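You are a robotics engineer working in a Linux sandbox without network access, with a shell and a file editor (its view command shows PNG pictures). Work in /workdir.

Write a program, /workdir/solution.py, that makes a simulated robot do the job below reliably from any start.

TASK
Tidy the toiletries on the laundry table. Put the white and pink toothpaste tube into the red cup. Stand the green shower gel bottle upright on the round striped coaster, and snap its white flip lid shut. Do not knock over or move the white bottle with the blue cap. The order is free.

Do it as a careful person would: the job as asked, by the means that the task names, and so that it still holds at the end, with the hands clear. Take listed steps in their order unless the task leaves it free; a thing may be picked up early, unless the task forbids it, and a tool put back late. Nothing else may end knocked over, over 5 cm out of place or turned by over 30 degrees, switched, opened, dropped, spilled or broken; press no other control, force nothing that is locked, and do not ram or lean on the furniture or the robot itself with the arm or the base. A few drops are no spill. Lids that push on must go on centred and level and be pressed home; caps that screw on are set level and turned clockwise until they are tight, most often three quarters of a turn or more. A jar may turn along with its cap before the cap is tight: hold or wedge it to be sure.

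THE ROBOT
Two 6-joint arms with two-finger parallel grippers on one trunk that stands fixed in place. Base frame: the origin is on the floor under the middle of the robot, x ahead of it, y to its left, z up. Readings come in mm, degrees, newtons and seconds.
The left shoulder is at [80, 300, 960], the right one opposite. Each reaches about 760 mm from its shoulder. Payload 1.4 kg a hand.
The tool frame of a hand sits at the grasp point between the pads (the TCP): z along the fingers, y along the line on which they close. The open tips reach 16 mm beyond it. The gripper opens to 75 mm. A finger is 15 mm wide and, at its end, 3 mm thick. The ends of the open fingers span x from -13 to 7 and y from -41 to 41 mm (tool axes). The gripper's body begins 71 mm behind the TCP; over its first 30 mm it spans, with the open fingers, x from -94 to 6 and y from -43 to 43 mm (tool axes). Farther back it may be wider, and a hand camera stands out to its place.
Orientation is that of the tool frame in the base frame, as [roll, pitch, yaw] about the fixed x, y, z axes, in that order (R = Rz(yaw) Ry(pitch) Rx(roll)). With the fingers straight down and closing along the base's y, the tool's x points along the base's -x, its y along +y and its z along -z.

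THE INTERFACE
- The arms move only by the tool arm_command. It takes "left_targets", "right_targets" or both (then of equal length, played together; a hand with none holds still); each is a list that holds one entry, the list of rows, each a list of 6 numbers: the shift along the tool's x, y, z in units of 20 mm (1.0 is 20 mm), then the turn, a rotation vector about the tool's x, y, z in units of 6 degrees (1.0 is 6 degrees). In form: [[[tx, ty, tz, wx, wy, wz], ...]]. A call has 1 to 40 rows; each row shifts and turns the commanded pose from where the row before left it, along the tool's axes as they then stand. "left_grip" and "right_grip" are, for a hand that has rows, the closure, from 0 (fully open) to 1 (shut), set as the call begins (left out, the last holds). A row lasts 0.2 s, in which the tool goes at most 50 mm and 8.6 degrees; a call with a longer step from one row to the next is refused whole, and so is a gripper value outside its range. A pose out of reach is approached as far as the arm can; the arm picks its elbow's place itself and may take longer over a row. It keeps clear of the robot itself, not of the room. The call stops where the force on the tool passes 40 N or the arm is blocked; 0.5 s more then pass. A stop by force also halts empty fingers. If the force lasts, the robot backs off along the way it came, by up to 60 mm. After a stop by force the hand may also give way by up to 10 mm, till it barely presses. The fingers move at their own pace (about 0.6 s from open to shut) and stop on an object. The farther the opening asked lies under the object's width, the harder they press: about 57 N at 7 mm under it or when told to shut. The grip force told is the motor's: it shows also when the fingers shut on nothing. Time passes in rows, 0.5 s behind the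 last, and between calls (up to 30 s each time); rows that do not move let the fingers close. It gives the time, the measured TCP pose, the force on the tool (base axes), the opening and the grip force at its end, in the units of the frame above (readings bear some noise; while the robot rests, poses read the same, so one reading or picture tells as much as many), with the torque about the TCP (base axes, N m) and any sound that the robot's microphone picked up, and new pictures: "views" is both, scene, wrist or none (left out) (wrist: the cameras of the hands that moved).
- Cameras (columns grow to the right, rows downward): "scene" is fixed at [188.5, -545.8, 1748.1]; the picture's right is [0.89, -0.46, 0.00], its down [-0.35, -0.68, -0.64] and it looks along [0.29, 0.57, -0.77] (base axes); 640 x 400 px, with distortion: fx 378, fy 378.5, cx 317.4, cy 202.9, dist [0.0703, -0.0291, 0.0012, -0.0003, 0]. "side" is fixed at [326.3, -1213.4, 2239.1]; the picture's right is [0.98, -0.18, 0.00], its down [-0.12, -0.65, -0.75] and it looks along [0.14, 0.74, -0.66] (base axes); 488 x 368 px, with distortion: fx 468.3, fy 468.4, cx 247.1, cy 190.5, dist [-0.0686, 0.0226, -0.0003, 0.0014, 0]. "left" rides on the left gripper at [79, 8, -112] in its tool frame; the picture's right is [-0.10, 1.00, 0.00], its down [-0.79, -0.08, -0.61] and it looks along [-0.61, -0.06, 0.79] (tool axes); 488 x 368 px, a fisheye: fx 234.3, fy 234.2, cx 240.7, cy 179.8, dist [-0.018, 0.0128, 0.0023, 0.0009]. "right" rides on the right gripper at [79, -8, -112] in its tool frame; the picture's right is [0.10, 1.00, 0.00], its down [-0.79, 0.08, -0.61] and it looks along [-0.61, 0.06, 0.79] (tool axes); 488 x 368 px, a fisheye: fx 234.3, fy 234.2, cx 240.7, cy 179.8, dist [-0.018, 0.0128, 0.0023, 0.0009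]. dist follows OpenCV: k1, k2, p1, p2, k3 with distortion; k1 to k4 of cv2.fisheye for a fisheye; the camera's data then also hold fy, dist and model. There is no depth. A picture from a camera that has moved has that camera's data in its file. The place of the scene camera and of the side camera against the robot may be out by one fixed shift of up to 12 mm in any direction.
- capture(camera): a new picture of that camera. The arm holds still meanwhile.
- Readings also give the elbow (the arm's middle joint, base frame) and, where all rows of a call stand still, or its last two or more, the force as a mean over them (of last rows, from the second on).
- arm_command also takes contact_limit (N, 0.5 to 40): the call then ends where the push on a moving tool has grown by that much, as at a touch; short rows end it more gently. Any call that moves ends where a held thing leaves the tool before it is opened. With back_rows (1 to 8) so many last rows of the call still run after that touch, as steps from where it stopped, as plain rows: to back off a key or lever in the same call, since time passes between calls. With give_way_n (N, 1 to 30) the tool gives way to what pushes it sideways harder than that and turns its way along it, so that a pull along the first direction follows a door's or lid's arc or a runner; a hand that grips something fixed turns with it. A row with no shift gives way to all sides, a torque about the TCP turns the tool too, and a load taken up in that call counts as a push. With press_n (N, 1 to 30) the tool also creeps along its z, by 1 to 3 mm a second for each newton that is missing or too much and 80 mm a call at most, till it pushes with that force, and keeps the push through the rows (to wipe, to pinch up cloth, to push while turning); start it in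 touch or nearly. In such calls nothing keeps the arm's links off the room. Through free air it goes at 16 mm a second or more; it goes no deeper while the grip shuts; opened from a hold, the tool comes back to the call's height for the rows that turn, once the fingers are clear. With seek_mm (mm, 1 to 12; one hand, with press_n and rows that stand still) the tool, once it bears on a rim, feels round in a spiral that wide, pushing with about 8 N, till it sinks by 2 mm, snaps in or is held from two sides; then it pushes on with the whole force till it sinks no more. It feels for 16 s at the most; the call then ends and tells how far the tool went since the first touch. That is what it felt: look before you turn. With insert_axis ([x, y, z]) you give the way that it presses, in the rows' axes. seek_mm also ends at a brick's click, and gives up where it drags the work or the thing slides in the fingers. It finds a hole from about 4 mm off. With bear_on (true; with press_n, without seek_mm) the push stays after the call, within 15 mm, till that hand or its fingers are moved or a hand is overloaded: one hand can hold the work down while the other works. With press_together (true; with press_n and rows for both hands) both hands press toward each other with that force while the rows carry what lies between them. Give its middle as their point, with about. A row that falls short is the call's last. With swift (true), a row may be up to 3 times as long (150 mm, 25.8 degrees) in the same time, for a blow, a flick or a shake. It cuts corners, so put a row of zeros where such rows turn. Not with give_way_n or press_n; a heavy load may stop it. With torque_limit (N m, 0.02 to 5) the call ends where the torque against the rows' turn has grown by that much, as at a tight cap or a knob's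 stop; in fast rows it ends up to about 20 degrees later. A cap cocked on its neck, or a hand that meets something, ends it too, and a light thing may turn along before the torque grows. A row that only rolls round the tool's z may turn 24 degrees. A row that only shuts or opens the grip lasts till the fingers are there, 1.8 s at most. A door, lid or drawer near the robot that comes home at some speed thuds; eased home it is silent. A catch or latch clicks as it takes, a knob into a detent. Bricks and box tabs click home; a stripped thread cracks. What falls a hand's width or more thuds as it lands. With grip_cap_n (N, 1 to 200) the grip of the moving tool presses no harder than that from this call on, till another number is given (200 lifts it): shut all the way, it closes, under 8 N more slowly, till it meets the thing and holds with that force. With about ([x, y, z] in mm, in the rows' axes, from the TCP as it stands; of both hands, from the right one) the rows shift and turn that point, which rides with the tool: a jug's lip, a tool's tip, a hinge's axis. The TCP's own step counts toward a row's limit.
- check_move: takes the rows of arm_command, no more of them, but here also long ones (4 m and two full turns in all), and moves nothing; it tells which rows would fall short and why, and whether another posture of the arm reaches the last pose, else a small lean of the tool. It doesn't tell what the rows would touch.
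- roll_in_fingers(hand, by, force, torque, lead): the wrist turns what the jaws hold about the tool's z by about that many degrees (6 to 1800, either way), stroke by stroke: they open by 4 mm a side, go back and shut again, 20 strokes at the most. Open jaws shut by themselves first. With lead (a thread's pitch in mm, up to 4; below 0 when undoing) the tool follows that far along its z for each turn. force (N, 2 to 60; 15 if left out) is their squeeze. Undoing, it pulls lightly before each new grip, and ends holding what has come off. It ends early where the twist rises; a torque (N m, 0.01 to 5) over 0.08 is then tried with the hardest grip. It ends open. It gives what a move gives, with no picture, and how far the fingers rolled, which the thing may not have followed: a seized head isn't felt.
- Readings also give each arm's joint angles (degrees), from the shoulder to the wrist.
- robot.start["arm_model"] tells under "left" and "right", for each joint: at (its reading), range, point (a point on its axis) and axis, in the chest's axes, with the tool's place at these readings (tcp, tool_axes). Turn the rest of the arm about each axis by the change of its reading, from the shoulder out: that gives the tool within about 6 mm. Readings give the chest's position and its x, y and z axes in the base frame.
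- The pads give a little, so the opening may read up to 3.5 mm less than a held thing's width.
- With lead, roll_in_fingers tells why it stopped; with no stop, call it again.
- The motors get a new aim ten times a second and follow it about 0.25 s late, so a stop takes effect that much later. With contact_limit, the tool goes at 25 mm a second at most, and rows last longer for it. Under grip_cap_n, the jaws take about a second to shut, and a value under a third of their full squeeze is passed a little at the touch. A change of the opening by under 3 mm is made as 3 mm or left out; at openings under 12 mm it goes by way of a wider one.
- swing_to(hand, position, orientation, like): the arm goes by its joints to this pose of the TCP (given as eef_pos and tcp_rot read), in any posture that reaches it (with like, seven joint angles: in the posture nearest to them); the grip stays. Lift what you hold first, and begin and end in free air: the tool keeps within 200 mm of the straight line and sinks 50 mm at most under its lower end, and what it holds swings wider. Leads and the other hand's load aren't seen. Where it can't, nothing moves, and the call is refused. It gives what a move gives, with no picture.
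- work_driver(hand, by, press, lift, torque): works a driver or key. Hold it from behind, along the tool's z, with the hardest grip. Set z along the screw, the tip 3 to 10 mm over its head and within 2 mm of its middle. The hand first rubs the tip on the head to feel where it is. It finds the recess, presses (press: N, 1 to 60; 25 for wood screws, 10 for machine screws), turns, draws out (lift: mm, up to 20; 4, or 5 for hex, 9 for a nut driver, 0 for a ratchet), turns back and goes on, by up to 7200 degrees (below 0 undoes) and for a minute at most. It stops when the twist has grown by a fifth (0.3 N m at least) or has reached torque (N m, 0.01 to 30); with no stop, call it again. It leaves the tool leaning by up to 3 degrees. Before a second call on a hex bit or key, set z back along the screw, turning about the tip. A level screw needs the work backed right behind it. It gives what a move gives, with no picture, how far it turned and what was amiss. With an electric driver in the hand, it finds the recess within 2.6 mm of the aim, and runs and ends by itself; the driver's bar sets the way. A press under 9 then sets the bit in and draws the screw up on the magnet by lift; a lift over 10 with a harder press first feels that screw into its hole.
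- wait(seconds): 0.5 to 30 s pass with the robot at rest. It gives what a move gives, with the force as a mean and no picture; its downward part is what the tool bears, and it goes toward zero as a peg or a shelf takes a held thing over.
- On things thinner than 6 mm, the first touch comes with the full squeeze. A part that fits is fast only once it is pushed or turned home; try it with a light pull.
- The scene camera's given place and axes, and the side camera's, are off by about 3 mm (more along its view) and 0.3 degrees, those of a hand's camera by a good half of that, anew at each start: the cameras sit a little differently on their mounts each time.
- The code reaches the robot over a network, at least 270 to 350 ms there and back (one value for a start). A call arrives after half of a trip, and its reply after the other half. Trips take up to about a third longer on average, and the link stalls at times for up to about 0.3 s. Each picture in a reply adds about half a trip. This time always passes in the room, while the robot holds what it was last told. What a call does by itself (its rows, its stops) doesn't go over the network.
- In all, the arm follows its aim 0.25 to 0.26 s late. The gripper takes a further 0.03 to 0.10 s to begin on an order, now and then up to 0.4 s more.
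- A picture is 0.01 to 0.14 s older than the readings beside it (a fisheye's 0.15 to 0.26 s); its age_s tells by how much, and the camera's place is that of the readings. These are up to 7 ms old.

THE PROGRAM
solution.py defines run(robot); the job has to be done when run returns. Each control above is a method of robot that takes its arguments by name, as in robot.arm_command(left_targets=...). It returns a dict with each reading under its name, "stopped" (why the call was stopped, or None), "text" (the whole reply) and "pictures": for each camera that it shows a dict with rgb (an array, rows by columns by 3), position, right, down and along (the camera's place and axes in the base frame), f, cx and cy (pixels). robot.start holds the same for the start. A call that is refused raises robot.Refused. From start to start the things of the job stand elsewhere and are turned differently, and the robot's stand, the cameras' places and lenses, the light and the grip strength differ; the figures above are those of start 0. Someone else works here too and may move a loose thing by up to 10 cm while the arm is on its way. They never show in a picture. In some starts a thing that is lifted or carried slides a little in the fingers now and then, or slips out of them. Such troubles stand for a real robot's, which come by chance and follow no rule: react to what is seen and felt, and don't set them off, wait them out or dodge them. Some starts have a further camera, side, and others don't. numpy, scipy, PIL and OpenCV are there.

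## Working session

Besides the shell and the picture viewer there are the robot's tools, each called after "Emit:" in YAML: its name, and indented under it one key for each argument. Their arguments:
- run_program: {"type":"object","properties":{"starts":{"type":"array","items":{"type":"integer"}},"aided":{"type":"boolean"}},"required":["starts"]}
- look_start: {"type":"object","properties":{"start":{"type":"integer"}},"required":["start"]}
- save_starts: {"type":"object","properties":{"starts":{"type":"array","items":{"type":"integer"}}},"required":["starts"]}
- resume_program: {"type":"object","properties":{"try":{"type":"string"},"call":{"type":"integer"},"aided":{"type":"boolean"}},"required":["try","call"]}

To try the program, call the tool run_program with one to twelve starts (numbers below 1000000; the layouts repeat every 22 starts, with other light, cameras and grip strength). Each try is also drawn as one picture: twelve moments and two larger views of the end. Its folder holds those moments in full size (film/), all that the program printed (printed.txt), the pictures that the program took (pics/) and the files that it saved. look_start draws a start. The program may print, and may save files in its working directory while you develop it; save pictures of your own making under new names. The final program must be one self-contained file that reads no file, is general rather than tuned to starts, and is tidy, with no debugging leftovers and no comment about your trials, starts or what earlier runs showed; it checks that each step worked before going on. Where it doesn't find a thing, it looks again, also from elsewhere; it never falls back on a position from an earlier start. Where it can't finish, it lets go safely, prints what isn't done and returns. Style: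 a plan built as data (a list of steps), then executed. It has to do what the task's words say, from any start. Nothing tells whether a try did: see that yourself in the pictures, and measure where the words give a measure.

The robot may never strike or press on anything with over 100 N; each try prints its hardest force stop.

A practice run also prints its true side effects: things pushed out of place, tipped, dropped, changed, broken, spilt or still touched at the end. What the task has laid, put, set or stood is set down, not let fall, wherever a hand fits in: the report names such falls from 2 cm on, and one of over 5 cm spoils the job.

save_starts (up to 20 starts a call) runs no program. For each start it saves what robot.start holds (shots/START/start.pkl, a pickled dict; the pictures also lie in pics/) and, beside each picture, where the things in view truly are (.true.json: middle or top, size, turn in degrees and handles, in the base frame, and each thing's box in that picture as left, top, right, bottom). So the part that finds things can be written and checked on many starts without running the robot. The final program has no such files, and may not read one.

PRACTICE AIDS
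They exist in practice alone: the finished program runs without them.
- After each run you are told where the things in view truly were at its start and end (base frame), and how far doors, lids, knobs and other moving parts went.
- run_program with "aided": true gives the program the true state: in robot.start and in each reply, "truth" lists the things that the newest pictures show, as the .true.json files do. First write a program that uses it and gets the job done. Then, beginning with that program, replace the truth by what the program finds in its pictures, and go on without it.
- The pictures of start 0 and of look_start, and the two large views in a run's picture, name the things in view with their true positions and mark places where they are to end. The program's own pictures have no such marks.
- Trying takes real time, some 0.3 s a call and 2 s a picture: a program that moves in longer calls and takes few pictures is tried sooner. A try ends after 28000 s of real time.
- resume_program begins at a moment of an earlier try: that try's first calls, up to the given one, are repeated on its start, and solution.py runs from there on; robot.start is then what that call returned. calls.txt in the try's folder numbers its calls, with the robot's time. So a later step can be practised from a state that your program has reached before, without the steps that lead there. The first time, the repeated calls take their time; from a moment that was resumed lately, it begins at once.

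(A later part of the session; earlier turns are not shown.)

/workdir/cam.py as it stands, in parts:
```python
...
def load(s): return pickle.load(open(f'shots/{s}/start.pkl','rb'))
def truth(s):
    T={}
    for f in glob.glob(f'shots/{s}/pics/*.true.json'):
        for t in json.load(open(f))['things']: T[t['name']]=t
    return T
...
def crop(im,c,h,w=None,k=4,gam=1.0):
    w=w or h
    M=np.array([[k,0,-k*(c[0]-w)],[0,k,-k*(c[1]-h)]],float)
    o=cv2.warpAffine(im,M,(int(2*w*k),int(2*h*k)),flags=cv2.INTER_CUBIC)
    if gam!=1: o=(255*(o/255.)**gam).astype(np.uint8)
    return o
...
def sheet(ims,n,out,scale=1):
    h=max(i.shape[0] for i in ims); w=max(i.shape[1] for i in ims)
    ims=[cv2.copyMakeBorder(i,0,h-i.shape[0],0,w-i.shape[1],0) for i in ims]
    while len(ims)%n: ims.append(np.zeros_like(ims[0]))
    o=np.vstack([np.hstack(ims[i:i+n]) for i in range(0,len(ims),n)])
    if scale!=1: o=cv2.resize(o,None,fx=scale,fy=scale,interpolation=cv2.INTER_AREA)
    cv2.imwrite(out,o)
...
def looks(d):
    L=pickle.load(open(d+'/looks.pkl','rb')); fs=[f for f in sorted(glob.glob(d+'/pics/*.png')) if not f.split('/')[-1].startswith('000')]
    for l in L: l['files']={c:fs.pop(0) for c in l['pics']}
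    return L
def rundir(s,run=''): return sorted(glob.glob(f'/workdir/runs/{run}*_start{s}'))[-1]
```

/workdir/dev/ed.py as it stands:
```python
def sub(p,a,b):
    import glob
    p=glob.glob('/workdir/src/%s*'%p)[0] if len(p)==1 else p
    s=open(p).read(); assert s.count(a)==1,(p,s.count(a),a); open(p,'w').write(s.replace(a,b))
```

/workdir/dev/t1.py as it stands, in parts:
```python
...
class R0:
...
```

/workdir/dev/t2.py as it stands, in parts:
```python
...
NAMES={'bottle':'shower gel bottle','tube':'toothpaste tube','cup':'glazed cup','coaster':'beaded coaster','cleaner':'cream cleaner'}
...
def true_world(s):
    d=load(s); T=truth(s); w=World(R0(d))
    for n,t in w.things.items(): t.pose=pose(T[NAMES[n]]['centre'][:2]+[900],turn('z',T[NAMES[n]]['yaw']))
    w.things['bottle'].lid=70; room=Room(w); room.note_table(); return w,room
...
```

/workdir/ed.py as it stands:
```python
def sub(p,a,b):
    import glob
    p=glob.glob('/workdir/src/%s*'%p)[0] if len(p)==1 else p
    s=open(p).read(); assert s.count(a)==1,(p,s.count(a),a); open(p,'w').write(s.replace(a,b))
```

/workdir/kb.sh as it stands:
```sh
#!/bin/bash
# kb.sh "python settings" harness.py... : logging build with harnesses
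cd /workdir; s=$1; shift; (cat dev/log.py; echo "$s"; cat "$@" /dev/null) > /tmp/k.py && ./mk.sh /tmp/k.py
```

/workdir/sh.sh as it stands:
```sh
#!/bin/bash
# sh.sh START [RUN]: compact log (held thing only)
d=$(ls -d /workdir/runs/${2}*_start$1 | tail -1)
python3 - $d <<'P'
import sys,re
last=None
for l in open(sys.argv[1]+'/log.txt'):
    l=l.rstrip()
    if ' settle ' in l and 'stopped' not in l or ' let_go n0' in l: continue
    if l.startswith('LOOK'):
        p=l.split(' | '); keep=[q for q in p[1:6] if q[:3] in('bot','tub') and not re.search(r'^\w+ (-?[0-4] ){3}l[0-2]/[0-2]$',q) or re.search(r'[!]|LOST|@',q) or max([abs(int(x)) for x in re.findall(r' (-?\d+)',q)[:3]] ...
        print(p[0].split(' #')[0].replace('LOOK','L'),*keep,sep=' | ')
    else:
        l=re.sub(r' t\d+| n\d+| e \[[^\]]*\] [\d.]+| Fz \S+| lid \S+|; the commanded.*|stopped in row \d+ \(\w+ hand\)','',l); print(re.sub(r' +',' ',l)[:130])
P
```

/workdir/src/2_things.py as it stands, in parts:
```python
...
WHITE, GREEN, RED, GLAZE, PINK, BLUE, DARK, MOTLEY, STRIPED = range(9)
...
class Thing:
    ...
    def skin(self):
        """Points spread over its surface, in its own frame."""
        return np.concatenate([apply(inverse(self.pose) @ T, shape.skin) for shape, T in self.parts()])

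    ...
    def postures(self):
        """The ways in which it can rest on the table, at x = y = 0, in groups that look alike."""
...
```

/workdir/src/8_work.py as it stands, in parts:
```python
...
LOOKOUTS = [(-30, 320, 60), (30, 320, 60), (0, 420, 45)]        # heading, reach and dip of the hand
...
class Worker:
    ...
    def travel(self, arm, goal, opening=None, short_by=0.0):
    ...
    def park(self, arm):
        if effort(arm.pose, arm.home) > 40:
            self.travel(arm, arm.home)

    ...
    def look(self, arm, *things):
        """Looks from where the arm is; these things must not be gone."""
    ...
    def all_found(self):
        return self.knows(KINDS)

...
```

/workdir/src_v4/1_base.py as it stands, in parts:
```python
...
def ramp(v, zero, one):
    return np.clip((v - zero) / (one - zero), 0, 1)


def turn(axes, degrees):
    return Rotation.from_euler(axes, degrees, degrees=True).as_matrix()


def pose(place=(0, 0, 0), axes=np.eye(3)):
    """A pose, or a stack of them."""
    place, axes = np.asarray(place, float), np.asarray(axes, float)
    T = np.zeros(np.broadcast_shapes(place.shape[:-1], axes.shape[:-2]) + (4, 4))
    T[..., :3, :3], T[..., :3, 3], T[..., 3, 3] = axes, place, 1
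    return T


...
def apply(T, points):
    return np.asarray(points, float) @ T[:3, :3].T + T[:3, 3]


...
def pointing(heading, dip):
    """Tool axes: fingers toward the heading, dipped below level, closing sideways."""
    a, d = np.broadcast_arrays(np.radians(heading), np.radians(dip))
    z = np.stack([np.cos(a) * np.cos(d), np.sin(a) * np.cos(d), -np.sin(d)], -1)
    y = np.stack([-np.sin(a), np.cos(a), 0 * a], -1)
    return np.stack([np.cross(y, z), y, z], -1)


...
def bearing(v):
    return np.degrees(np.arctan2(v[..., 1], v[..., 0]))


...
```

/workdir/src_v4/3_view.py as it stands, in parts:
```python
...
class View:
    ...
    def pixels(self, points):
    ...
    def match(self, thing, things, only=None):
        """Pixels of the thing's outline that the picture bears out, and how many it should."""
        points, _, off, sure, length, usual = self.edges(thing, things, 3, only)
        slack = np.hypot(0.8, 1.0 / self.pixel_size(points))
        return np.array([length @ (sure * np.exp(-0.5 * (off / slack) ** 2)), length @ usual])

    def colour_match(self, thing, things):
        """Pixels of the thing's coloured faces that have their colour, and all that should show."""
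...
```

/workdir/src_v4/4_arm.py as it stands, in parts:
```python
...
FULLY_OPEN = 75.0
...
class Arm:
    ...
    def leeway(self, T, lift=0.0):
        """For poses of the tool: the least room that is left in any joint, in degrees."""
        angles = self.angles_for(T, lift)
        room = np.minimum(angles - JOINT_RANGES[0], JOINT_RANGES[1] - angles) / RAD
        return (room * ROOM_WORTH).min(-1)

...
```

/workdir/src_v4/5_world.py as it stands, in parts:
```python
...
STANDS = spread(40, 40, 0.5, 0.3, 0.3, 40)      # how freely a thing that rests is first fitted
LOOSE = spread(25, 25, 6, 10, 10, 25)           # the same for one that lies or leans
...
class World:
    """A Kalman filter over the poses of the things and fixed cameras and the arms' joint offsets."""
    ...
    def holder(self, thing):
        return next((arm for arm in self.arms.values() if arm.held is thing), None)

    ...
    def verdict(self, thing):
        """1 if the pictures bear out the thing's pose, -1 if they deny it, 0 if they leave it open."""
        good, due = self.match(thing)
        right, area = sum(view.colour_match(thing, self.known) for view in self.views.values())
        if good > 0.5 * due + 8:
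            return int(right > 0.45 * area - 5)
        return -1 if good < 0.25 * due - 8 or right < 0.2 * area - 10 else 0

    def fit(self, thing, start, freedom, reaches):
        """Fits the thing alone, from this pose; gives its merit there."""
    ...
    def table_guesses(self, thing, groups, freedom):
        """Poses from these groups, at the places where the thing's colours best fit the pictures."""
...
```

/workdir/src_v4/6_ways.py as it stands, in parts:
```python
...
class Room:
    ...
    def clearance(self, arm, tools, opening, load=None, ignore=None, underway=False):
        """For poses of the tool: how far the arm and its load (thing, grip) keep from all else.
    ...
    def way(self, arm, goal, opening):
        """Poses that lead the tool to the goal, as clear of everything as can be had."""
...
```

```bash
cd /workdir && for s in 73 80; do echo "== $s"; ./sh.sh $s 031 | cut -c1-120; cat runs/031_start$s/printed.txt | head -5; done
```

```text
== 73
L0 | cup -5 9 -0 | cle -5 11 0 | bot -7 9 -0 l0/0 | coa -6 12 0 | tub -6 9 0 l0/0
 l#3 travel [ 259 299 1129] lift 0 op 74.9 0.1
 r#4 travel [ 258 -301 1128] lift 0 op 74.9 0.1
L1
 l#9 travel [ 425 104 1125] lift 0 op 0.0 39.4
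L2
 l#13 travel [ 496 21 1133] lift 0 op 0.0 40.4
L3
 l#18 fold_lid [ 481 -34 1106] lift 0 op 0.0 40.1
 l#20 fold_lid [ 484 -34 1130] lift 0 op 0.0 40.2
L4
 l#24 travel [ 486 -37 1124] lift 0 op 0.0 40.2
L5
 l#28 travel [ 494 -40 1123] lift 0 op 0.0 39.3
L6
 l#34 press_lid [ 493 -42 1101] lift 0 op 0.0 40.6
 l#38 press_lid [ 494 -42 1097] lift 0 op 0.0 40.0
 l#39 press_lid [ 494 -43 1095] lift -3 op 0.0 39.9 B[493, -31, 988] y-16 tilt 0 T[480, -182, 982] y28 tilt 0
 l#40 press_lid [ 494 -42 1094] lift -6 op 0.0 40.1 B[493, -31, 988] y-16 tilt 0 T[480, -182, 982] y28 tilt 0
 l#41 press_lid [ 494 -42 1093] lift -8 op 0.0 40.2 B[493, -31, 988] y-16 tilt 0 T[480, -182, 982] y28 tilt 0
 l#42 press_lid [ 494 -42 1091] lift -10 op 0.0 39.9 B[493, -31, 988] y-16 tilt 0 T[480, -182, 982] y28 tilt 0
 l#43 press_lid [ 494 -42 1088] lift -13 op 0.0 40.4 B[493, -31, 988] y-16 tilt 0 T[480, -182, 982] y28 tilt 0 heard: cl
 l#44 press_lid [ 492 -41 1094] lift 0 op 0.0 39.9
 l#45 press_lid [ 492 -40 1120] lift 0 op 0.0 39.9
L7
 l#49 travel [ 476 17 1077] lift 0 op 74.9 0.0
L8
 l#54 grasp [ 487 -18 1065] lift 0 op 74.9 0.1
 l#56 grasp [ 496 -38 1056] lift 0 op 74.9 0.1
 l#58 take_up [ 503 -42 1102] lift 0 op 3.8 0.0 B[491, -32, 988] y-10 tilt 0 : the held thing left the tool
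 l#60 recover [ 503 -42 1101] lift 0 op 0.0 36.3
L9 | bot 5 -1 -1 l0/0
 l#64 travel [ 257 302 1133] lift 0 op 0.0 36.1
L10
 l#69 travel [ 381 64 1118] lift 0 op 74.6 0.1
L11
 l#73 travel [ 463 8 1088] lift 0 op 74.6 0.0
L12
 l#78 grasp [ 484 -21 1067] lift 0 op 74.6 0.1
 l#79 grasp [ 498 -37 1053] lift 0 op 74.6 0.1
 l#82 take_up [ 503 -40 1091] lift 3 op 38.7 41.2 B[493, -34, 988] y-3 tilt 1
L13
 l#87 travel [ 500 -43 1094] lift 3 op 38.7 41.3 B[490, -35, 992] y2 tilt 1
L14
 l#95 set_down [ 498 -41 1094] lift 3 op 38.7 40.8 B[487, -35, 993] y1 tilt 0
 l#97 set_down [ 499 -44 1088] lift 0 op 38.7 40.7 B[487, -35, 988] y3 tilt 2
 l#100 let_go [ 460 -5 1120] lift 0 op 74.6 0.1
L15 | tub 5 -1 1 l0/0
 l#104 travel [ 449 -2 1078] lift 0 op 74.6 0.0
L16 | tub 5 -1 1 l0/0
 l#109 grasp [ 476 -22 1063] lift 0 op 74.6 0.1
 l#110 grasp [ 494 -38 1054] lift 0 op 74.6 0.0
 l#112 take_up [ 496 -38 1079] lift 3 op 38.7 41.1 B[483, -33, 1008] y3 tilt 1
L17 | tub 5 -1 1 l0/0
 l#117 travel [ 550 111 1078] lift 3 op 38.7 40.7 B[536, 111, 1010] y39 tilt 1
L18 | tub 5 -1 1 l0/0
 l#122 travel [ 582 206 1090] lift 3 op 38.7 40.3 B[570, 202, 1023] y60 tilt 1
L19 | bot 5 -1 -1 l0/1 | tub 5 -1 1 l0/0
 l#130 set_down [ 583 206 1071] lift 3 op 38.7 40.4 B[571, 204, 1003] y61 tilt 1
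 l#131 set_down [ 583 205 1063] lift 0 op 38.4 40.1 B[570, 204, 996] y60 tilt 1
 l#134 let_go [ 527 186 1090] lift 0 op 74.6 0.0
L20 | tub 5 -1 1 l0/0
 l#138 travel [ 261 301 1128] lift 0 op 74.6 0.0
 r#139 travel [ 346 -259 1078] lift 0 op 74.9 0.1
L21 | tub 5 -1 1 l0/0
 r#143 travel [ 429 -216 1026] lift 0 op 74.9 0.0
L22 | tub 5 -1 1 l0/0
 r#150 grasp [ 462 -197 1013] lift 0 op 74.9 0.1
 r#152 grasp [ 484 -183 1009] lift 0 op 74.9 0.1
 r#155 take_up [ 486 -185 1031] lift 1 op 18.2 10.7 T[480, -183, 1001] y28 tilt 1
L23
 r#160 travel [ 621 -150 1089] lift 1 op 18.2 10.9 T[619, -150, 1060] y8 tilt 9
L24 | tub 5 -1 1 l9/9
 r#165 travel [ 717 -128 1137] lift 1 op 18.2 10.9 T[718, -126, 1108] y-6 tilt 15
L25 | tub 4 -0 1 l15/15
 r#173 set_down [ 749 -118 1030] lift 1 op 18.2 10.9 T[749, -114, 1001] y-6 tilt 15
 r#175 set_down [ 747 -118 1018] lift 0 op 18.2 10.7 T[748, -115, 989] y-5 tilt 14
 r#178 let_go [ 683 -117 1013] lift 0 op 58.2 0.1
L26
 r#182 travel [ 258 -305 1128] lift 0 op 58.2 0.1
L27
stand the gel bottle on the coaster: the bottle has slipped out of the fingers
All done.
Traceback (most recent call last):
== 80
L0 | cle -4 7 0 | bot -6 7 -0 l0/0 | coa -5 8 0 | tub -6 5 0 l0/0
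 l#3 travel [ 261 302 1130] lift 0 op 75.0 0.0
 r#4 travel [ 262 -300 1129] lift 0 op 75.0 0.0
L1
 l#9 travel [ 399 291 1130] lift 0 op 0.0 40.5
L2
 l#13 travel [ 507 282 1133] lift 0 op 0.0 41.0
L3
 l#20 fold_lid [ 562 303 1105] lift 0 op 0.0 40.7
 l#22 fold_lid [ 562 302 1128] lift 0 op 0.0 40.6
L4
 l#26 travel [ 577 305 1121] lift 0 op 0.0 40.2
L5
 l#30 press_lid [ 576 305 1102] lift 0 op 0.0 41.1
 l#34 press_lid [ 577 306 1098] lift 0 op 0.0 40.9
 l#35 press_lid [ 577 304 1096] lift -3 op 0.0 41.3 B[565, 302, 988] y113 tilt 0 T[539, 21, 982] y-83 tilt 0
 l#36 press_lid [ 577 305 1095] lift -6 op 0.0 41.0 B[565, 302, 988] y113 tilt 0 T[539, 21, 982] y-83 tilt 0
 l#37 press_lid [ 578 304 1095] lift -8 op 0.0 40.3 B[565, 302, 988] y113 tilt 0 T[539, 21, 982] y-83 tilt 0
 l#38 press_lid [ 578 304 1094] lift -10 op 0.0 40.5 B[565, 302, 988] y113 tilt 0 T[539, 21, 982] y-83 tilt 0
 l#39 press_lid [ 577 303 1093] lift -13 op 0.0 41.1 B[565, 302, 988] y113 tilt 0 T[539, 21, 982] y-83 tilt 0
 l#40 press_lid [ 578 303 1090] lift -16 op 0.0 40.6 B[565, 302, 988] y113 tilt 0 T[539, 21, 982] y-83 tilt 0 heard: cli
 l#41 press_lid [ 576 306 1094] lift 0 op 0.0 40.9
 l#42 press_lid [ 577 305 1118] lift 0 op 0.0 41.0
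L6
 l#46 travel [ 529 258 1071] lift 0 op 74.8 0.0
L7
 l#51 grasp [ 553 290 1062] lift 0 op 74.8 0.1
 l#52 grasp [ 567 308 1054] lift 0 op 74.8 0.2
 l#57 take_up [ 571 307 1078] lift 3 op 38.6 41.3 B[567, 301, 1009] y113 tilt 1
L8
 l#62 travel [ 696 333 1091] lift 3 op 38.6 41.5 B[690, 329, 1021] y93 tilt 1
L9
 l#67 set_down [ 697 333 1072] lift 3 op 38.4 41.8 B[690, 331, 1004] y93 tilt 1
 l#68 set_down [ 699 334 1063] lift 0 op 38.4 41.1 B[690, 331, 996] y93 tilt 1
 l#71 let_go [ 646 302 1078] lift 0 op 75.0 0.0
L10
 l#75 travel [ 562 152 1039] lift 0 op 75.0 0.0
L11
 l#79 travel [ 526 84 1021] lift 0 op 75.0 0.1
L12
 l#83 grasp [ 533 44 1014] lift 0 op 75.0 0.1
 l#84 grasp [ 537 19 1012] lift 0 op 75.0 0.0
 l#88 take_up [ 540 20 1028] lift 1 op 17.9 12.3 T[539, 21, 997] y-80 tilt 1
L13
 l#93 travel [ 620 32 1088] lift 0 op 0.0 35.9 T[569, 26, 984] y-63 tilt 7 : the held thing left the tool
 l#95 recover [ 620 32 1088] lift 0 op 0.0 36.4
L14 | bot? 1 -1 -1 l0/0
 l#99 travel [ 257 300 1128] lift 0 op 0.0 35.6
L15
 l#104 travel [ 452 141 1053] lift 0 op 75.0 0.2
L16
 l#108 travel [ 529 74 1021] lift 0 op 75.0 0.1
L17
 l#113 grasp [ 550 39 1017] lift 0 op 75.0 0.0
 l#114 grasp [ 563 17 1015] lift 0 op 75.0 0.0
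 l#119 take_up [ 564 17 1029] lift 1 op 17.9 11.7 T[563, 18, 998] y-61 tilt 0
L18
 l#124 travel [ 597 99 1127] lift 1 op 17.9 11.8 T[595, 98, 1098] y-30 tilt 1
L19
 l#129 travel [ 688 126 1145] lift 1 op 17.7 11.6 T[690, 125, 1113] y-14 tilt 5
L20 | tub -1 1 0 l5/5
 l#134 travel [ 665 130 1137] lift 1 op 17.7 10.7 T[668, 129, 1104] y-16 tilt 8
L21 | tub -0 1 0 l8/7
 l#140 set_down [ 683 125 1032] lift 1 op 17.7 11.5 T[686, 125, 1002] y-16 tilt 8
 l#141 set_down [ 680 125 1019] lift 0 op 17.7 10.5 T[684, 126, 989] y-16 tilt 7
 l#144 let_go [ 618 143 1024] lift 0 op 57.7 0.0
L22
 l#148 travel [ 259 300 1131] lift 0 op 57.7 0.1
L23
while carrying the tube: the left arm stopped: stopped in row 7 (left hand): the held thing left the tool; the commanded pose is now the measured one
put the toothpaste tube into the cup: the tube has slipped out of the fingers
All done.
Traceback (most recent call last):
```

```bash
cd /workdir && export OPENBLAS_NUM_THREADS=1 && cp -r src src_v5 && python3 - <<'E'
from ed import sub
sub('2',"WHITE, GREEN, RED, GLAZE, PINK, BLUE, DARK, MOTLEY, STRIPED = range(9)","WHITE, GREEN, RED, GLAZE, PINK, SEAM, BLUE, DARK, MOTLEY, STRIPED = range(10)")
sub('2',"(PINK, 160.7, 165, 0, 360)","(SEAM, 160.7, 165, 0, 360)")
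sub('3',"CRISPNESS = {WHITE: 0.45, GREEN: 0.65, RED: 0.9, GLAZE: 0.28, PINK: 0.47, BLUE: 0.9, DARK: 0.62}",
 "CRISPNESS = {WHITE: 0.45, GREEN: 0.65, RED: 0.9, GLAZE: 0.28, PINK: 0.47, SEAM: 0.47, BLUE: 0.9, DARK: 0.62}")
sub('3','''        self.colours = {
''','''        pink = (ramp(r - g, 0.08, 0.2) * ramp(r - g, 0.62, 0.52)
                * ramp((b - g + 0.02) / (abs(r - g) + 0.05), -0.1, 0.2))
        self.colours = {
''')
sub('3','''            PINK: ramp(r - g, 0.08, 0.2) * ramp(r - g, 0.62, 0.52)
            * ramp((b - g + 0.02) / (abs(r - g) + 0.05), -0.1, 0.2),
''','''            PINK: pink,
            SEAM: pink,
''')
sub('3',"cv2.dilate(self.colours[PINK], np.ones","cv2.dilate(pink, np.ones")
sub('5','''                        self.table_guesses(thing, postures[1:], LOOSE)):''','''                        self.table_guesses(thing, postures[1:], LOOSE),
                        self.cup_guesses(thing, range(0, 180, 30))):''')
sub('5','''        arm, cup = self.holder(thing), self.things["cup"]
        if arm:
            sure''','''        arm = self.holder(thing)
        if arm:
            sure''')
sub('5','''        elif thing.name == "tube" and thing.pose is not None and cup.pose is not None:
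            yaw = bearing(thing.pose[:3, 1]) - 90
            for toward, lean in [(0, 0), *((toward, 16) for toward in range(0, 360, 60))]:
                foot''','''        elif thing.pose is not None:
            yield from self.cup_guesses(thing, [bearing(thing.pose[:3, 1]) - 90])

    def cup_guesses(self, thing, yaws):
        """Poses in which the tube, so turned, may stand or lean in the cup."""
        cup, leans = self.things["cup"], [(0, 0), *((toward, 16) for toward in range(0, 360, 60))]
        if thing.name == "tube" and cup.pose is not None and not self.holder(thing):
            for yaw, (toward, lean) in itertools.product(yaws, leans):
                foot''')
sub('8','''LOOKOUTS = [(-30, 320, 60), (30, 320, 60), (0, 420, 45)]        # heading, reach and dip of the hand
''','''LOOKOUTS = [(25, 320, 60), (40, 430, 45), (-15, 380, 45)]       # inward heading, reach and dip of a hand
''')
sub('8','''        for arm, (heading, reach, dip) in itertools.product(self.arms, LOOKOUTS):
            if not self.all_found():
                place = arm.base + turn("z", heading) @ [reach, 0, 200]
                with suppress(Trouble):
                    self.park(next(other for other in self.arms if other is not arm))
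                    self.travel(arm, pose(place, pointing(heading, dip)))
''','''        for arm, (inward, reach, dip) in itertools.product(self.arms, LOOKOUTS):
            heading = -inward * np.sign(arm.base[1])
            lookout = pose(arm.base + turn("z", heading) @ [reach, 0, 200], pointing(heading, dip))
            if not self.all_found() and self.room.clearance(arm, lookout[None], FULLY_OPEN)[0] > 25:
                with suppress(Trouble):
                    self.park(next(other for other in self.arms if other is not arm))
                    self.travel(arm, lookout)
''')
E
cat dev/t2.py; cat t1.sh; python3 dev/replay.py 82 18 19 20 21 22 25
```

```text
# offline: plans from true places for saved starts
import sys,time; sys.path[:0]=['/workdir']
from cam import *
import glob as G
for f in sorted(G.glob('/workdir/src/[1-9]*.py')): exec(compile(open(f).read(),f,'exec'))
np.set_printoptions(precision=1,suppress=True,linewidth=200)
NAMES={'bottle':'shower gel bottle','tube':'toothpaste tube','cup':'glazed cup','coaster':'beaded coaster','cleaner':'cream cleaner'}
class R0:
    def __init__(s,d): s.start=d
def hd(arm,T): 
    z=T[:3,2]; return '%s h%4.0f d%3.0f'%(arm.side[0],(bearing(z)-bearing(T[:3,3]-arm.base)+180)%360-180,-np.degrees(np.arcsin(z[2])))
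def true_world(s):
    d=load(s); T=truth(s); w=World(R0(d))
    for n,t in w.things.items(): t.pose=pose(T[NAMES[n]]['centre'][:2]+[900],turn('z',T[NAMES[n]]['yaw']))
    w.things['bottle'].lid=70; room=Room(w); room.note_table(); return w,room
if __name__=='__main__':
  for s in range(int(sys.argv[1]),int(sys.argv[2])):
    w,room=true_world(s); t0=time.process_time(); o='%2d'%s
    for a in w.arms.values():
        g=pose(a.base+[200,0,170],pointing(0,50))
        try: o+=' park%d'%len(room.way(a,g,75))
        except Trouble as e: o+=' NOPARK'
        a.reading=g
    B=w.things['bottle']; p=cheapest(presses(room,B)); assert cheapest(folds(room,B))
    if p: T=p[1]; o+=' | lid '+hd(p[0],T)+' %2.0fN'%(MOST_WIND_UP/abs(levers(p[0].side,T,FINGERTIP)/STIFFNESS).max())
    else: o+=' | NOPUSH'
    B.lid=0
    for t,goal in ((B,on_coaster),(w.things['tube'],in_cup)):
        c=best_carry(room,t,goal)
        if not c: o+=' | %s NONE'%t.name; continue
        a=c.arm; grip=inverse(c.grasp)@t.pose; r=best_release(room,a,t,grip,goal(room,a,t),c.grasp); home=a.reading
        o+=' | %s c%3.0f %s -> %s'%(t.name[:3],c.cost,hd(a,c.grasp),hd(a,r.final))
        try:
            n=len(room.way(a,backed(c.grasp,STAND_OFF),75)); a.reading=shifted(c.grasp,HOVER*UP); a.held,a.grip=t,grip
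            way=room.way(a,r.entry,20); o+=' way %d,%d up%3.0f'%(n,len(way),max(T[2,3] for T in way)-c.grasp[2,3])
        except Trouble as e: o+=' NOWAY'
        a.held=None; a.reading=home; t.pose=r.final@grip; o+=' lean%2.0f lw%2.0f'%(t.lean,min(a.leeway(r.final),a.leeway(r.entry)))
    print(o,'%.1fs'%(time.process_time()-t0))
#!/bin/bash
# t1.sh [x]: first look on the 40 saved starts; prints only the doubtful ones
cd /workdir; export OPENBLAS_NUM_THREADS=1
python3 dev/t1.py 0 20 $1 > /tmp/t1a.txt & python3 dev/t1.py 20 40 $1 > /tmp/t1b.txt; wait
cat /tmp/t1a.txt /tmp/t1b.txt | python3 -c "
import sys,re,numpy as np
n=0
for l in sys.stdin:
    n+=1; E=np.array(re.findall(r'\| \w+ +(-?\d+) +(-?\d+)',l),float)
    if re.search('LOST|[?!]|LYING',l) or abs(E-np.median(E,0)).max()>6 or not re.search('lid (65|70|75)',l): print(l.rstrip())
print(n,'starts')"
18 r 7.1s  | cup? 2 1 -0 | cle 2 0 0 | bot 1 -0 -1 l0/0 | coa 2 1 0 | tub 2 -1 -0 l1/0 | lid 0/-0.0
19 lr 9.0s  | cup 2 1 -0 | cle 2 0 0 | bot 1 0 -1 l0/0 | coa 2 1 0 | tub 2 -1 -0 l1/0 | lid 0/-0.0
20 lr 9.5s  | cup 2 0 -0 | cle 2 0 -0 | bot 1 0 -1 l0/0 | coa 2 1 0 | tub 2 -1 -0 l1/0 | lid 0/-0.0
21 l 6.8s  | cup 2 0 -0 | cle 2 0 -0 | bot 1 0 -1 l0/0 | coa 2 0 0 | tub 1 -1 0 l2/0 | lid 0/-0.0
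22 r 6.1s  | cup 2 0 -0 | cle 2 0 -0 | bot 1 -0 -1 l0/0 | coa 2 1 0 | tub 1 -2 2 l1/0 | lid 0/-0.0
25 lr 8.7s  | cup 2 0 -0 | cle 2 0 -0 | bot 1 0 -1 l0/0 | coa 2 1 0 | tub 1 -1 -1 l1/0 | lid 0/-0.0
```

```bash
cd /workdir && export OPENBLAS_NUM_THREADS=1 && cat > dev/t15.py <<'E'
import sys; sys.path[:0]=['/workdir','/workdir/dev']
from t2 import *
for s in range(22):
    w,room=true_world(s); o='%2d'%s
    for a in w.arms.values(): a.reading=a.home
    for a in w.arms.values():
        o+=' | home %.0f'%room.clearance(a,a.home[None],75)[0]
        for inward,reach,dip in LOOKOUTS:
            h=-inward*np.sign(a.base[1]); T=pose(a.base+turn('z',h)@[reach,0,200],pointing(h,dip))
            c=room.clearance(a,T[None],75)[0]; o+=' c%.0f lw%.0f'%(c,a.leeway(T))
            if c>25:
                try: o+=' n%d'%len(room.way(a,T,75)); a.reading=T
                except Trouble: o+=' NOWAY'
        a.reading=a.home
    if s in (0,4,7,13,16,20,21): print(o)
    elif 'NOWAY' in o: print(o)
E
python3 dev/t15.py; (time timeout 540 python3 dev/t8.py '03[01]') 2>&1 | cut -c1-200
```

```text
 0 | home -16 c25 lw-0 c25 lw20 c-69 lw23 | home 25 c25 lw-0 c25 lw20 c-33 lw23
 4 | home -33 c25 lw-0 c25 lw20 c-86 lw23 | home 25 c25 lw-0 c25 lw20 c-33 lw23
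 7 | home -45 c25 lw-0 c25 lw20 c-108 lw23 | home 25 c25 lw-0 c25 lw20 c-33 lw23
13 | home -45 c25 lw-0 c25 lw20 c-108 lw23 | home 25 c25 lw-0 c25 lw20 c25 lw23
16 | home -45 c25 lw-0 c25 lw20 c-108 lw23 | home 25 c25 lw-0 c25 lw20 c-33 lw23
20 | home -45 c25 lw-0 c25 lw20 c-108 lw23 | home 25 c25 lw-0 c25 lw20 c-33 lw23
21 | home -7 c25 lw-0 c25 lw20 c-60 lw23 | home 25 c25 lw-0 c25 lw20 c-18 lw23
ns/030_start50 19  | cup? 2 -1 -0 | cle 3 -2 -0 | bot 3 -1 -1 l0/0 | coa 3 -1 1 | tub -7 3 -0 l6/0 | lid 0/-0.0
ns/030_start61 15  | cup -0 -5 -0 | cle 0 -5 0 | bot 1 -5 -0 l0/0 | coa 1 -4 0 | tub -5 -5 1 l6/1 | lid 0/-0.0
ns/031_start81 19  | cup 6 4 -0 | cle 5 3 -0 | bot 3 3 -1 l1/0 | coa 6 2 0 | tub 12 -3 2 l2/0 | lid 0/-0.0
ns/031_start84 22  | cup -2 -2 0 | cle -2 -2 -0 | bot -2 -2 -1 l0/0 | coa -1 -2 0 | tub -4 -3 6 l8/0 | lid 0/-0.0
ns/031_start84 23  | cup -2 -2 0 | cle -2 -2 -0 | bot -2 -3 -1 l0/0 | coa -1 -2 0 | tub -2 -2 5 l7/0 | lid 0/-0.0
415 open: {'cup': 10, 'cleaner': 0, 'bottle': 2, 'coaster': 43, 'tube': 0} worst mean 1.17

real	5m48.879s
user	10m2.727s
sys	0m1.682s
```

```bash
cd /workdir && export OPENBLAS_NUM_THREADS=1 && cat > /tmp/a.py <<'E'
import sys; sys.path[:0]=['/workdir','/workdir/dev']
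from t2 import *
for s in range(22):
    T=truth(s)
    print(s,[(k,v.get('centre'),v.get('size'),v.get('yaw')) for k,v in T.items() if 'fuse' in k])
print(list(truth(16)))
E
python3 /tmp/a.py | cut -c1-250; grep -l "leant" runs/*/log.txt
```

```text
0 []
1 []
2 []
3 []
4 []
5 []
6 []
7 []
8 []
9 []
10 []
11 []
12 [('fuse box cover', [380.0, 434.0, 1357.0], None, None), ('fuse box main breaker', [264.0, 450.0, 1381.0], None, None)]
13 []
14 []
15 [('fuse box cover', [380.0, 534.0, 1357.0], None, None), ('fuse box main breaker', [264.0, 550.0, 1381.0], None, None)]
16 []
17 []
18 []
19 []
20 [('fuse box cover', [380.0, 434.0, 1357.0], None, None), ('fuse box main breaker', [264.0, 450.0, 1381.0], None, None)]
21 []
['toothpaste tube', 'glazed cup', 'shower gel bottle', 'beaded coaster', 'shower gel bottle flip lid', 'cream cleaner', 'laundry table right drawer', 'laundry table left drawer']
runs/031_start82/log.txt
```

View /workdir/runs/031_start82/pics/000_side.png

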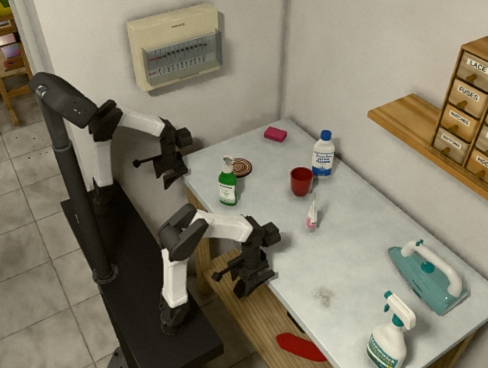

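```bash
cd /workdir && export OPENBLAS_NUM_THREADS=1 && cat > /tmp/a.py <<'E'
import sys; sys.path[:0]=['/workdir','/workdir/dev']
from t2 import *
for s in range(22):
    T=truth(s); P=np.array([T[n]['centre'][:2] for n in NAMES.values()])
    print(s,[(k[-12:],v.get('centre')) for k,v in T.items() if 'left drawer' in k or 'right drawer' in k or 'spray' in k][:2],P.min(0),P.max(0))
for l in looks(rundir('82','031')):
    for k,v in l['truth'].items():
        if 'fuse' in k: print(k,v)
    if any('fuse' in k for k in l['truth']): break
E
python3 /tmp/a.py | cut -c1-250
```

```text
0 [('right drawer', [566.0, -373.0, 798.0]), (' left drawer', [566.0, 132.0, 798.0])] [ 479. -172.] [938. 329.]
1 [('right drawer', [566.0, -423.0, 798.0]), (' left drawer', [566.0, 82.0, 798.0])] [473. -72.] [813. 329.]
2 [('right drawer', [566.0, -373.0, 798.0]), (' left drawer', [566.0, 132.0, 798.0])] [ 580. -240.] [900. 135.]
3 [('right drawer', [616.0, -323.0, 798.0]), (' left drawer', [616.0, 182.0, 798.0])] [ 501. -235.] [757. 270.]
4 [('spray bottle', [600.0, -440.0, 1035.0]), (' left drawer', [666.0, 332.0, 798.0])] [ 526. -199.] [913. 312.]
5 [('right drawer', [666.0, -373.0, 798.0]), (' left drawer', [666.0, 132.0, 798.0])] [ 543. -211.] [933. 202.]
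6 [('right drawer', [566.0, -373.0, 798.0]), (' left drawer', [566.0, 132.0, 798.0])] [ 535. -263.] [942. 161.]
7 [('right drawer', [566.0, -423.0, 798.0]), (' left drawer', [566.0, 82.0, 798.0])] [ 480. -182.] [777. 203.]
8 [('right drawer', [566.0, -323.0, 798.0]), (' left drawer', [566.0, 182.0, 798.0])] [542. -21.] [915. 308.]
9 [('right drawer', [566.0, -423.0, 798.0]), (' left drawer', [566.0, 82.0, 798.0])] [ 488. -236.] [912. 210.]
10 [('right drawer', [566.0, -323.0, 798.0]), (' left drawer', [566.0, 182.0, 798.0])] [ 534. -370.] [880.  69.]
11 [('right drawer', [566.0, -423.0, 798.0]), (' left drawer', [566.0, 82.0, 798.0])] [ 487. -167.] [839. 323.]
12 [('ttle trigger', [400.0, -603.0, 1125.0]), ('spray bottle', [400.0, -640.0, 1035.0])] [ 551. -162.] [860. 191.]
13 [('right drawer', [516.0, -323.0, 798.0]), (' left drawer', [516.0, 182.0, 798.0])] [ 477. -416.] [849. 204.]
14 [('right drawer', [566.0, -373.0, 798.0]), (' left drawer', [566.0, 132.0, 798.0])] [539.  21.] [854. 330.]
15 [('spray bottle', [400.0, -540.0, 1035.0]), (' left drawer', [466.0, 232.0, 798.0])] [ 431. -101.] [856. 328.]
16 [('right drawer', [566.0, -473.0, 798.0]), (' left drawer', [566.0, 32.0, 798.0])] [ 465. -237.] [852. 185.]
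17 [('spray bottle', [500.0, -640.0, 1035.0]), ('ttle trigger', [500.0, -603.0, 1125.0])] [ 490. -380.] [755. 214.]
18 [('right drawer', [566.0, -423.0, 798.0]), (' left drawer', [566.0, 82.0, 798.0])] [ 516. -314.] [867.  73.]
19 [('right drawer', [566.0, -273.0, 798.0]), (' left drawer', [566.0, 232.0, 798.0])] [ 512. -277.] [876. 243.]
20 [('ttle trigger', [400.0, -603.0, 1125.0]), ('spray bottle', [400.0, -640.0, 1035.0])] [ 492. -149.] [741. 252.]
21 [('right drawer', [516.0, -423.0, 798.0]), (' left drawer', [516.0, 82.0, 798.0])] [ 373. -318.] [899. 338.]
fuse box cover {'name': 'fuse box cover', 'centre': [480.0, 334.0, 1357.0], 'handles': [[480.0, 320.0, 1295.0]], 'moves': 'turns', 'axis': [-1.0, 0.0, 0.0], 'pivot': [480.0, 372.0, 1423.0], 'now': -0.0, 'shut_open': [0.0, 100.0]}
fuse box main breaker {'name': 'fuse box main breaker', 'centre': [364.0, 350.0, 1381.0], 'handles': [[364.0, 342.0, 1385.0]], 'moves': 'turns', 'axis': [-1.0, 0.0, 0.0], 'pivot': [364.0, 366.0, 1372.0], 'now': 28.0, 'shut_open': [-28.0, 28.0]}
fuse box lights breaker {'name': 'fuse box lights breaker', 'centre': [390.0, 355.0, 1379.0], 'handles': [[390.0, 351.0, 1380.0]], 'moves': 'turns', 'axis': [-1.0, 0.0, 0.0], 'pivot': [390.0, 366.0, 1372.0], 'now': 28.0, 'shut_open': [-28.0, 28.0]}
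fuse box sockets breaker {'name': 'fuse box sockets breaker', 'centre': [408.0, 355.0, 1379.0], 'handles': [[408.0, 351.0, 1380.0]], 'moves': 'turns', 'axis': [-1.0, 0.0, 0.0], 'pivot': [408.0, 366.0, 1372.0], 'now': 28.0, 'shut_open': [-28.0, 28.0]}
fuse box oven breaker {'name': 'fuse box oven breaker', 'centre': [570.0, 355.0, 1379.0], 'handles': [[570.0, 351.0, 1380.0]], 'moves': 'turns', 'axis': [-1.0, 0.0, 0.0], 'pivot': [570.0, 366.0, 1372.0], 'now': 28.0, 'shut_open': [-28.0, 28.0]}
```

```bash
cd /workdir && export OPENBLAS_NUM_THREADS=1 && python3 dev/t2.py 0 22 > /tmp/t2_old.txt; python3 - <<'E'
from ed import sub
sub('4',"self.home = pose(self.base + [200, 0, 170], pointing(-self.base[1] / 15, 50))","self.home = pose(self.base * [1, 0.83, 1] + [195, 0, 165], pointing(-self.base[1] / 14, 50))")
sub('8',"LOOKOUTS = [(25, 320, 60), (40, 430, 45), (-15, 380, 45)]       #","LOOKOUTS = [(20, 350, 50), (40, 430, 45), (25, 520, 45)]        #")
sub('8',"FULLY_OPEN)[0] > 25:","FULLY_OPEN)[0] > 15:")
E
sed -i 's/if c>25/if c>15/' dev/t15.py; python3 dev/t15.py; python3 dev/t2.py 0 22 > /tmp/t2_new.txt; diff <(sed 's/ [0-9.]*s$//' /tmp/t2_old.txt) <(sed 's/ [0-9.]*s$//' /tmp/t2_new.txt) | cut -c1-220 | head -20; grep -c -E "NO" /tmp/t2_new.txt
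```

```text
 0 | home 25 c25 lw15 n1 c25 lw20 n1 c25 lw-5 n2 | home 25 c25 lw15 n1 c25 lw20 n1 c25 lw-5 n2
 4 | home 25 c25 lw15 n1 c25 lw20 n1 c25 lw-5 n2 | home 25 c25 lw15 n1 c25 lw20 n1 c25 lw-5 n2
 7 | home 14 c25 lw15 n2 c25 lw20 n1 c25 lw-5 n2 | home 25 c25 lw15 n1 c25 lw20 n1 c25 lw-5 n2
13 | home 14 c25 lw15 n2 c25 lw20 n1 c25 lw-5 n2 | home 25 c25 lw15 n1 c25 lw20 n1 c25 lw-5 n2
16 | home 14 c25 lw15 n2 c25 lw20 n1 c25 lw-5 n2 | home 25 c25 lw15 n1 c25 lw20 n1 c25 lw-5 n2
20 | home 14 c25 lw15 n2 c25 lw20 n1 c25 lw-5 n2 | home 25 c25 lw15 n1 c25 lw20 n1 c25 lw-5 n2
21 | home 25 c25 lw15 n1 c25 lw20 n1 c25 lw-5 n2 | home 25 c25 lw15 n1 c25 lw20 n1 c25 lw-5 n2
8c8
<  7 park2 park1 | lid r h -64 d  2 31N | bot c 47 l h  57 d 15 -> l h  26 d 15 way 1,1 up 33 lean 0 lw45 | tub c 58 r h  14 d 15 -> r h -17 d  1 way 1,1 up126 lean15 lw20
---
>  7 park2 park1 | lid r h -64 d  2 31N | bot c 48 l h -12 d 22 -> l h  26 d 23 way 1,1 up 33 lean 0 lw39 | tub c 58 r h  14 d 15 -> r h -17 d  1 way 1,1 up126 lean15 lw20
0
```

```bash
cd /workdir && export OPENBLAS_NUM_THREADS=1 && sed -i 's/(25, 520, 45)\]        #/(25, 465, 45)]        #/' src/8_work.py && python3 dev/t15.py | head -3 && ./t1.sh && cat dev/noside.py && ./kb.sh "NOSIDE=(86,92,100,104)" dev/noside.py && tail -12 solution.py
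```

```text
 0 | home 25 c25 lw15 n1 c25 lw20 n1 c25 lw10 n1 | home 25 c25 lw15 n1 c25 lw20 n1 c25 lw10 n1
 4 | home 25 c25 lw15 n1 c25 lw20 n1 c25 lw10 n1 | home 25 c25 lw15 n1 c25 lw20 n1 c25 lw10 n1
 7 | home 14 c25 lw15 n2 c25 lw20 n1 c25 lw10 n1 | home 25 c25 lw15 n1 c25 lw20 n1 c25 lw10 n1
25 10.5s | cup   9   4 0.89 | cle   9   6 1.07 | bot   7   4 1.10 y   1 | coa   8   5 0.81 | tube LOST lid 75
28 3.6s | cup   1  -5 1.03 | cle   2  -3 1.07 | bot  -1  -4 1.17 y   0 | coa   1  -3 0.94 | tub   1  -4 1.19 y   1 lid 80
40 starts

# ---- development: hide the side camera in some starts
import os
_run2=run
def run(robot):
    if os.getcwd().split('start')[-1] in map(str,NOSIDE):
        start=dict(robot.start); start['pictures']={k:v for k,v in start['pictures'].items() if k!='side'}
        class R:
            def __getattr__(s,n): return getattr(robot,n)
        r=R(); r.start=start; print('no side camera'); _run2(r)
    else: _run2(robot)
    raise SystemExit

# ---- development: hide the side camera in some starts
import os
_run2=run
def run(robot):
    if os.getcwd().split('start')[-1] in map(str,NOSIDE):
        start=dict(robot.start); start['pictures']={k:v for k,v in start['pictures'].items() if k!='side'}
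        class R:
            def __getattr__(s,n): return getattr(robot,n)
        r=R(); r.start=start; print('no side camera'); _run2(r)
    else: _run2(robot)
    raise SystemExit
```

```bash
cd /workdir && export OPENBLAS_NUM_THREADS=1 && diff -r src_v5 src; tail -4 solution.py; echo ---; tail -3 dev/noside.py; ls runs | tail -3; cat dev/t1.py; python3 dev/t1.py 25 26; python3 dev/t1.py 28 29
```

```text
diff -r src_v5/2_things.py src/2_things.py
3c3
< WHITE, GREEN, RED, GLAZE, PINK, BLUE, DARK, MOTLEY, STRIPED = range(9)
---
> WHITE, GREEN, RED, GLAZE, PINK, SEAM, BLUE, DARK, MOTLEY, STRIPED = range(10)
103c103
<                   WHITE, [(PINK, 22, 38, 0, 360), (PINK, 160.7, 165, 0, 360),
---
>                   WHITE, [(PINK, 22, 38, 0, 360), (SEAM, 160.7, 165, 0, 360),
diff -r src_v5/3_view.py src/3_view.py
5c5
< CRISPNESS = {WHITE: 0.45, GREEN: 0.65, RED: 0.9, GLAZE: 0.28, PINK: 0.47, BLUE: 0.9, DARK: 0.62}
---
> CRISPNESS = {WHITE: 0.45, GREEN: 0.65, RED: 0.9, GLAZE: 0.28, PINK: 0.47, SEAM: 0.47, BLUE: 0.9, DARK: 0.62}
31a32,33
>         pink = (ramp(r - g, 0.08, 0.2) * ramp(r - g, 0.62, 0.52)
>                 * ramp((b - g + 0.02) / (abs(r - g) + 0.05), -0.1, 0.2))
37,38c39,40
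<             PINK: ramp(r - g, 0.08, 0.2) * ramp(r - g, 0.62, 0.52)
<             * ramp((b - g + 0.02) / (abs(r - g) + 0.05), -0.1, 0.2),
---
>             PINK: pink,
>             SEAM: pink,
44c46
<         self.blurred[PINK] = cv2.dilate(self.colours[PINK], np.ones((3, 3), np.uint8))
---
>         self.blurred[PINK] = cv2.dilate(pink, np.ones((3, 3), np.uint8))
diff -r src_v5/4_arm.py src/4_arm.py
89c89
<         self.home = pose(self.base + [200, 0, 170], pointing(-self.base[1] / 15, 50))
---
>         self.home = pose(self.base * [1, 0.83, 1] + [195, 0, 165], pointing(-self.base[1] / 14, 50))
diff -r src_v5/5_world.py src/5_world.py
135c135,136
<                         self.table_guesses(thing, postures[1:], LOOSE)):
---
>                         self.table_guesses(thing, postures[1:], LOOSE),
>                         self.cup_guesses(thing, range(0, 180, 30))):
151c152
<         arm, cup = self.holder(thing), self.things["cup"]
---
>         arm = self.holder(thing)
157,159c158,165
<         elif thing.name == "tube" and thing.pose is not None and cup.pose is not None:
<             yaw = bearing(thing.pose[:3, 1]) - 90
<             for toward, lean in [(0, 0), *((toward, 16) for toward in range(0, 360, 60))]:
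---
>         elif thing.pose is not None:
>             yield from self.cup_guesses(thing, [bearing(thing.pose[:3, 1]) - 90])
> 
>     def cup_guesses(self, thing, yaws):
>         """Poses in which the tube, so turned, may stand or lean in the cup."""
>         cup, leans = self.things["cup"], [(0, 0), *((toward, 16) for toward in range(0, 360, 60))]
>         if thing.name == "tube" and cup.pose is not None and not self.holder(thing):
>             for yaw, (toward, lean) in itertools.product(yaws, leans):
diff -r src_v5/8_work.py src/8_work.py
3c3
< LOOKOUTS = [(-30, 320, 60), (30, 320, 60), (0, 420, 45)]        # heading, reach and dip of the hand
---
> LOOKOUTS = [(20, 350, 50), (40, 430, 45), (25, 465, 45)]        # inward heading, reach and dip of a hand
82,84c82,85
<         for arm, (heading, reach, dip) in itertools.product(self.arms, LOOKOUTS):
<             if not self.all_found():
<                 place = arm.base + turn("z", heading) @ [reach, 0, 200]
---
>         for arm, (inward, reach, dip) in itertools.product(self.arms, LOOKOUTS):
>             heading = -inward * np.sign(arm.base[1])
>             lookout = pose(arm.base + turn("z", heading) @ [reach, 0, 200], pointing(heading, dip))
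>             if not self.all_found() and self.room.clearance(arm, lookout[None], FULLY_OPEN)[0] > 15:
87c88
<                     self.travel(arm, pose(place, pointing(heading, dip)))
---
>                     self.travel(arm, lookout)
            def __getattr__(s,n): return getattr(robot,n)
        r=R(); r.start=start; print('no side camera'); _run2(r)
    else: _run2(robot)
    raise SystemExit
---
        r=R(); r.start=start; print('no side camera'); _run2(r)
    else: _run2(robot)
    raise SystemExit
031_start82
031_start84
031_start85
import sys,time; sys.path[:0]=['/workdir']
from cam import *
import glob as G
for f in sorted(G.glob('/workdir/src/[1-5]*.py')): exec(compile(open(f).read(),f,'exec'))
NAMES={'bottle':'shower gel bottle','tube':'toothpaste tube','cup':'glazed cup','coaster':'beaded coaster','cleaner':'cream cleaner'}
class R0:
    def __init__(s,d): s.start=d
if __name__=='__main__':
  for s in range(int(sys.argv[1]),int(sys.argv[2])):
    d=load(s); T=truth(s)
    if len(sys.argv)>3: d['pictures'].pop('side')
    w=World(R0(d)); t0=time.process_time(); w.look(pictures=d['pictures']); o='%2d %.1fs'%(s,time.process_time()-t0)
    for n,t in w.things.items():
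        if t.pose is None: o+=' | %s LOST'%n; continue
        e=t.place[:2]-T[NAMES[n]]['centre'][:2]; g,sh=w.match(t)
        o+=' | %s %3.0f %3.0f %.2f%s'%(n[:3],*e,g/max(sh,1),['?','','!'][t.seen])
        if n in('bottle','tube'): o+=' y%4.0f%s'%((bearing(t.pose[:3,0])-T[NAMES[n]]['yaw']+180)%360-180,' LYING' if t.lean>10 else '')
    print(o,'lid',w.things['bottle'].lid)
25 12.1s | cup   9   4 0.89 | cle   9   6 1.07 | bot   7   4 1.10 y   1 | coa   8   5 0.81 | tube LOST lid 75
28 3.1s | cup   1  -5 1.03 | cle   2  -3 1.07 | bot  -1  -4 1.17 y   0 | coa   1  -3 0.94 | tub   1  -4 1.19 y   1 lid 80
```

```bash
cd /workdir && export OPENBLAS_NUM_THREADS=1 && ls -l dev/noside.py && sed -i "s/raise SystemExit/raise SystemError('end of experiment')/" dev/noside.py && sed 's#/workdir/src/#/workdir/src_v5/#' dev/t1.py > /tmp/t1old.py && python3 /tmp/t1old.py 25 26; cat > /tmp/a.py <<'E'
import sys; sys.path[:0]=['/workdir','/workdir/dev']
from t1 import *
s=25; d=load(s); T=truth(s); w=World(R0(d)); w.look(pictures=d['pictures']); t=w.things['tube']; q=T[NAMES['tube']]; print(q)
m=w.fit(t,pose([q['centre'][0]+8,q['centre'][1]+5,900],turn('z',q['yaw'])),STANDS,(8,5,4,3))
print(m,w.verdict(t),t.place,[(*(int(x) for x in v.match(t,w.known)),*(int(x) for x in v.colour_match(t,w.known))) for v in w.views.values()])
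ims=[]
for v in w.views.values():
    uv=v.pixels(apply(t.pose,t.skin())); c=(uv.min(0)+uv.max(0))/2; h=np.ptp(uv,axis=0).max()*0.9+5
    ims.append(crop(np.ascontiguousarray(v.lens['rgb'][:,:,::-1]),c,h,k=200/h,gam=0.8))
sheet(ims,2,'/workdir/viz/o.png')
E
python3 /tmp/a.py
```

```text
-rw-r--r-- 1 agent agent 441 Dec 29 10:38 dev/noside.py
25 4.0s | cup   9   4 0.89 | cle  10   6 1.08 | bot   7   4 1.10 y   1 | coa   8   6 0.80 | tub  10   3 0.93 y  -0 lid 75
{'name': 'toothpaste tube', 'centre': [663.0, -235.0, 982.0], 'size': [56.0, 36.0, 165.0], 'yaw': 101.0, 'tilt': 0, 'foot_top_z': [900.0, 1065.0], 'box': [-16, 272, 25, 333]}
63.61984025218104 0 [ 673.34796836 -231.70542107  899.99804828] [(84, 75, 8, 34), (38, 55, 7, 21)]
```

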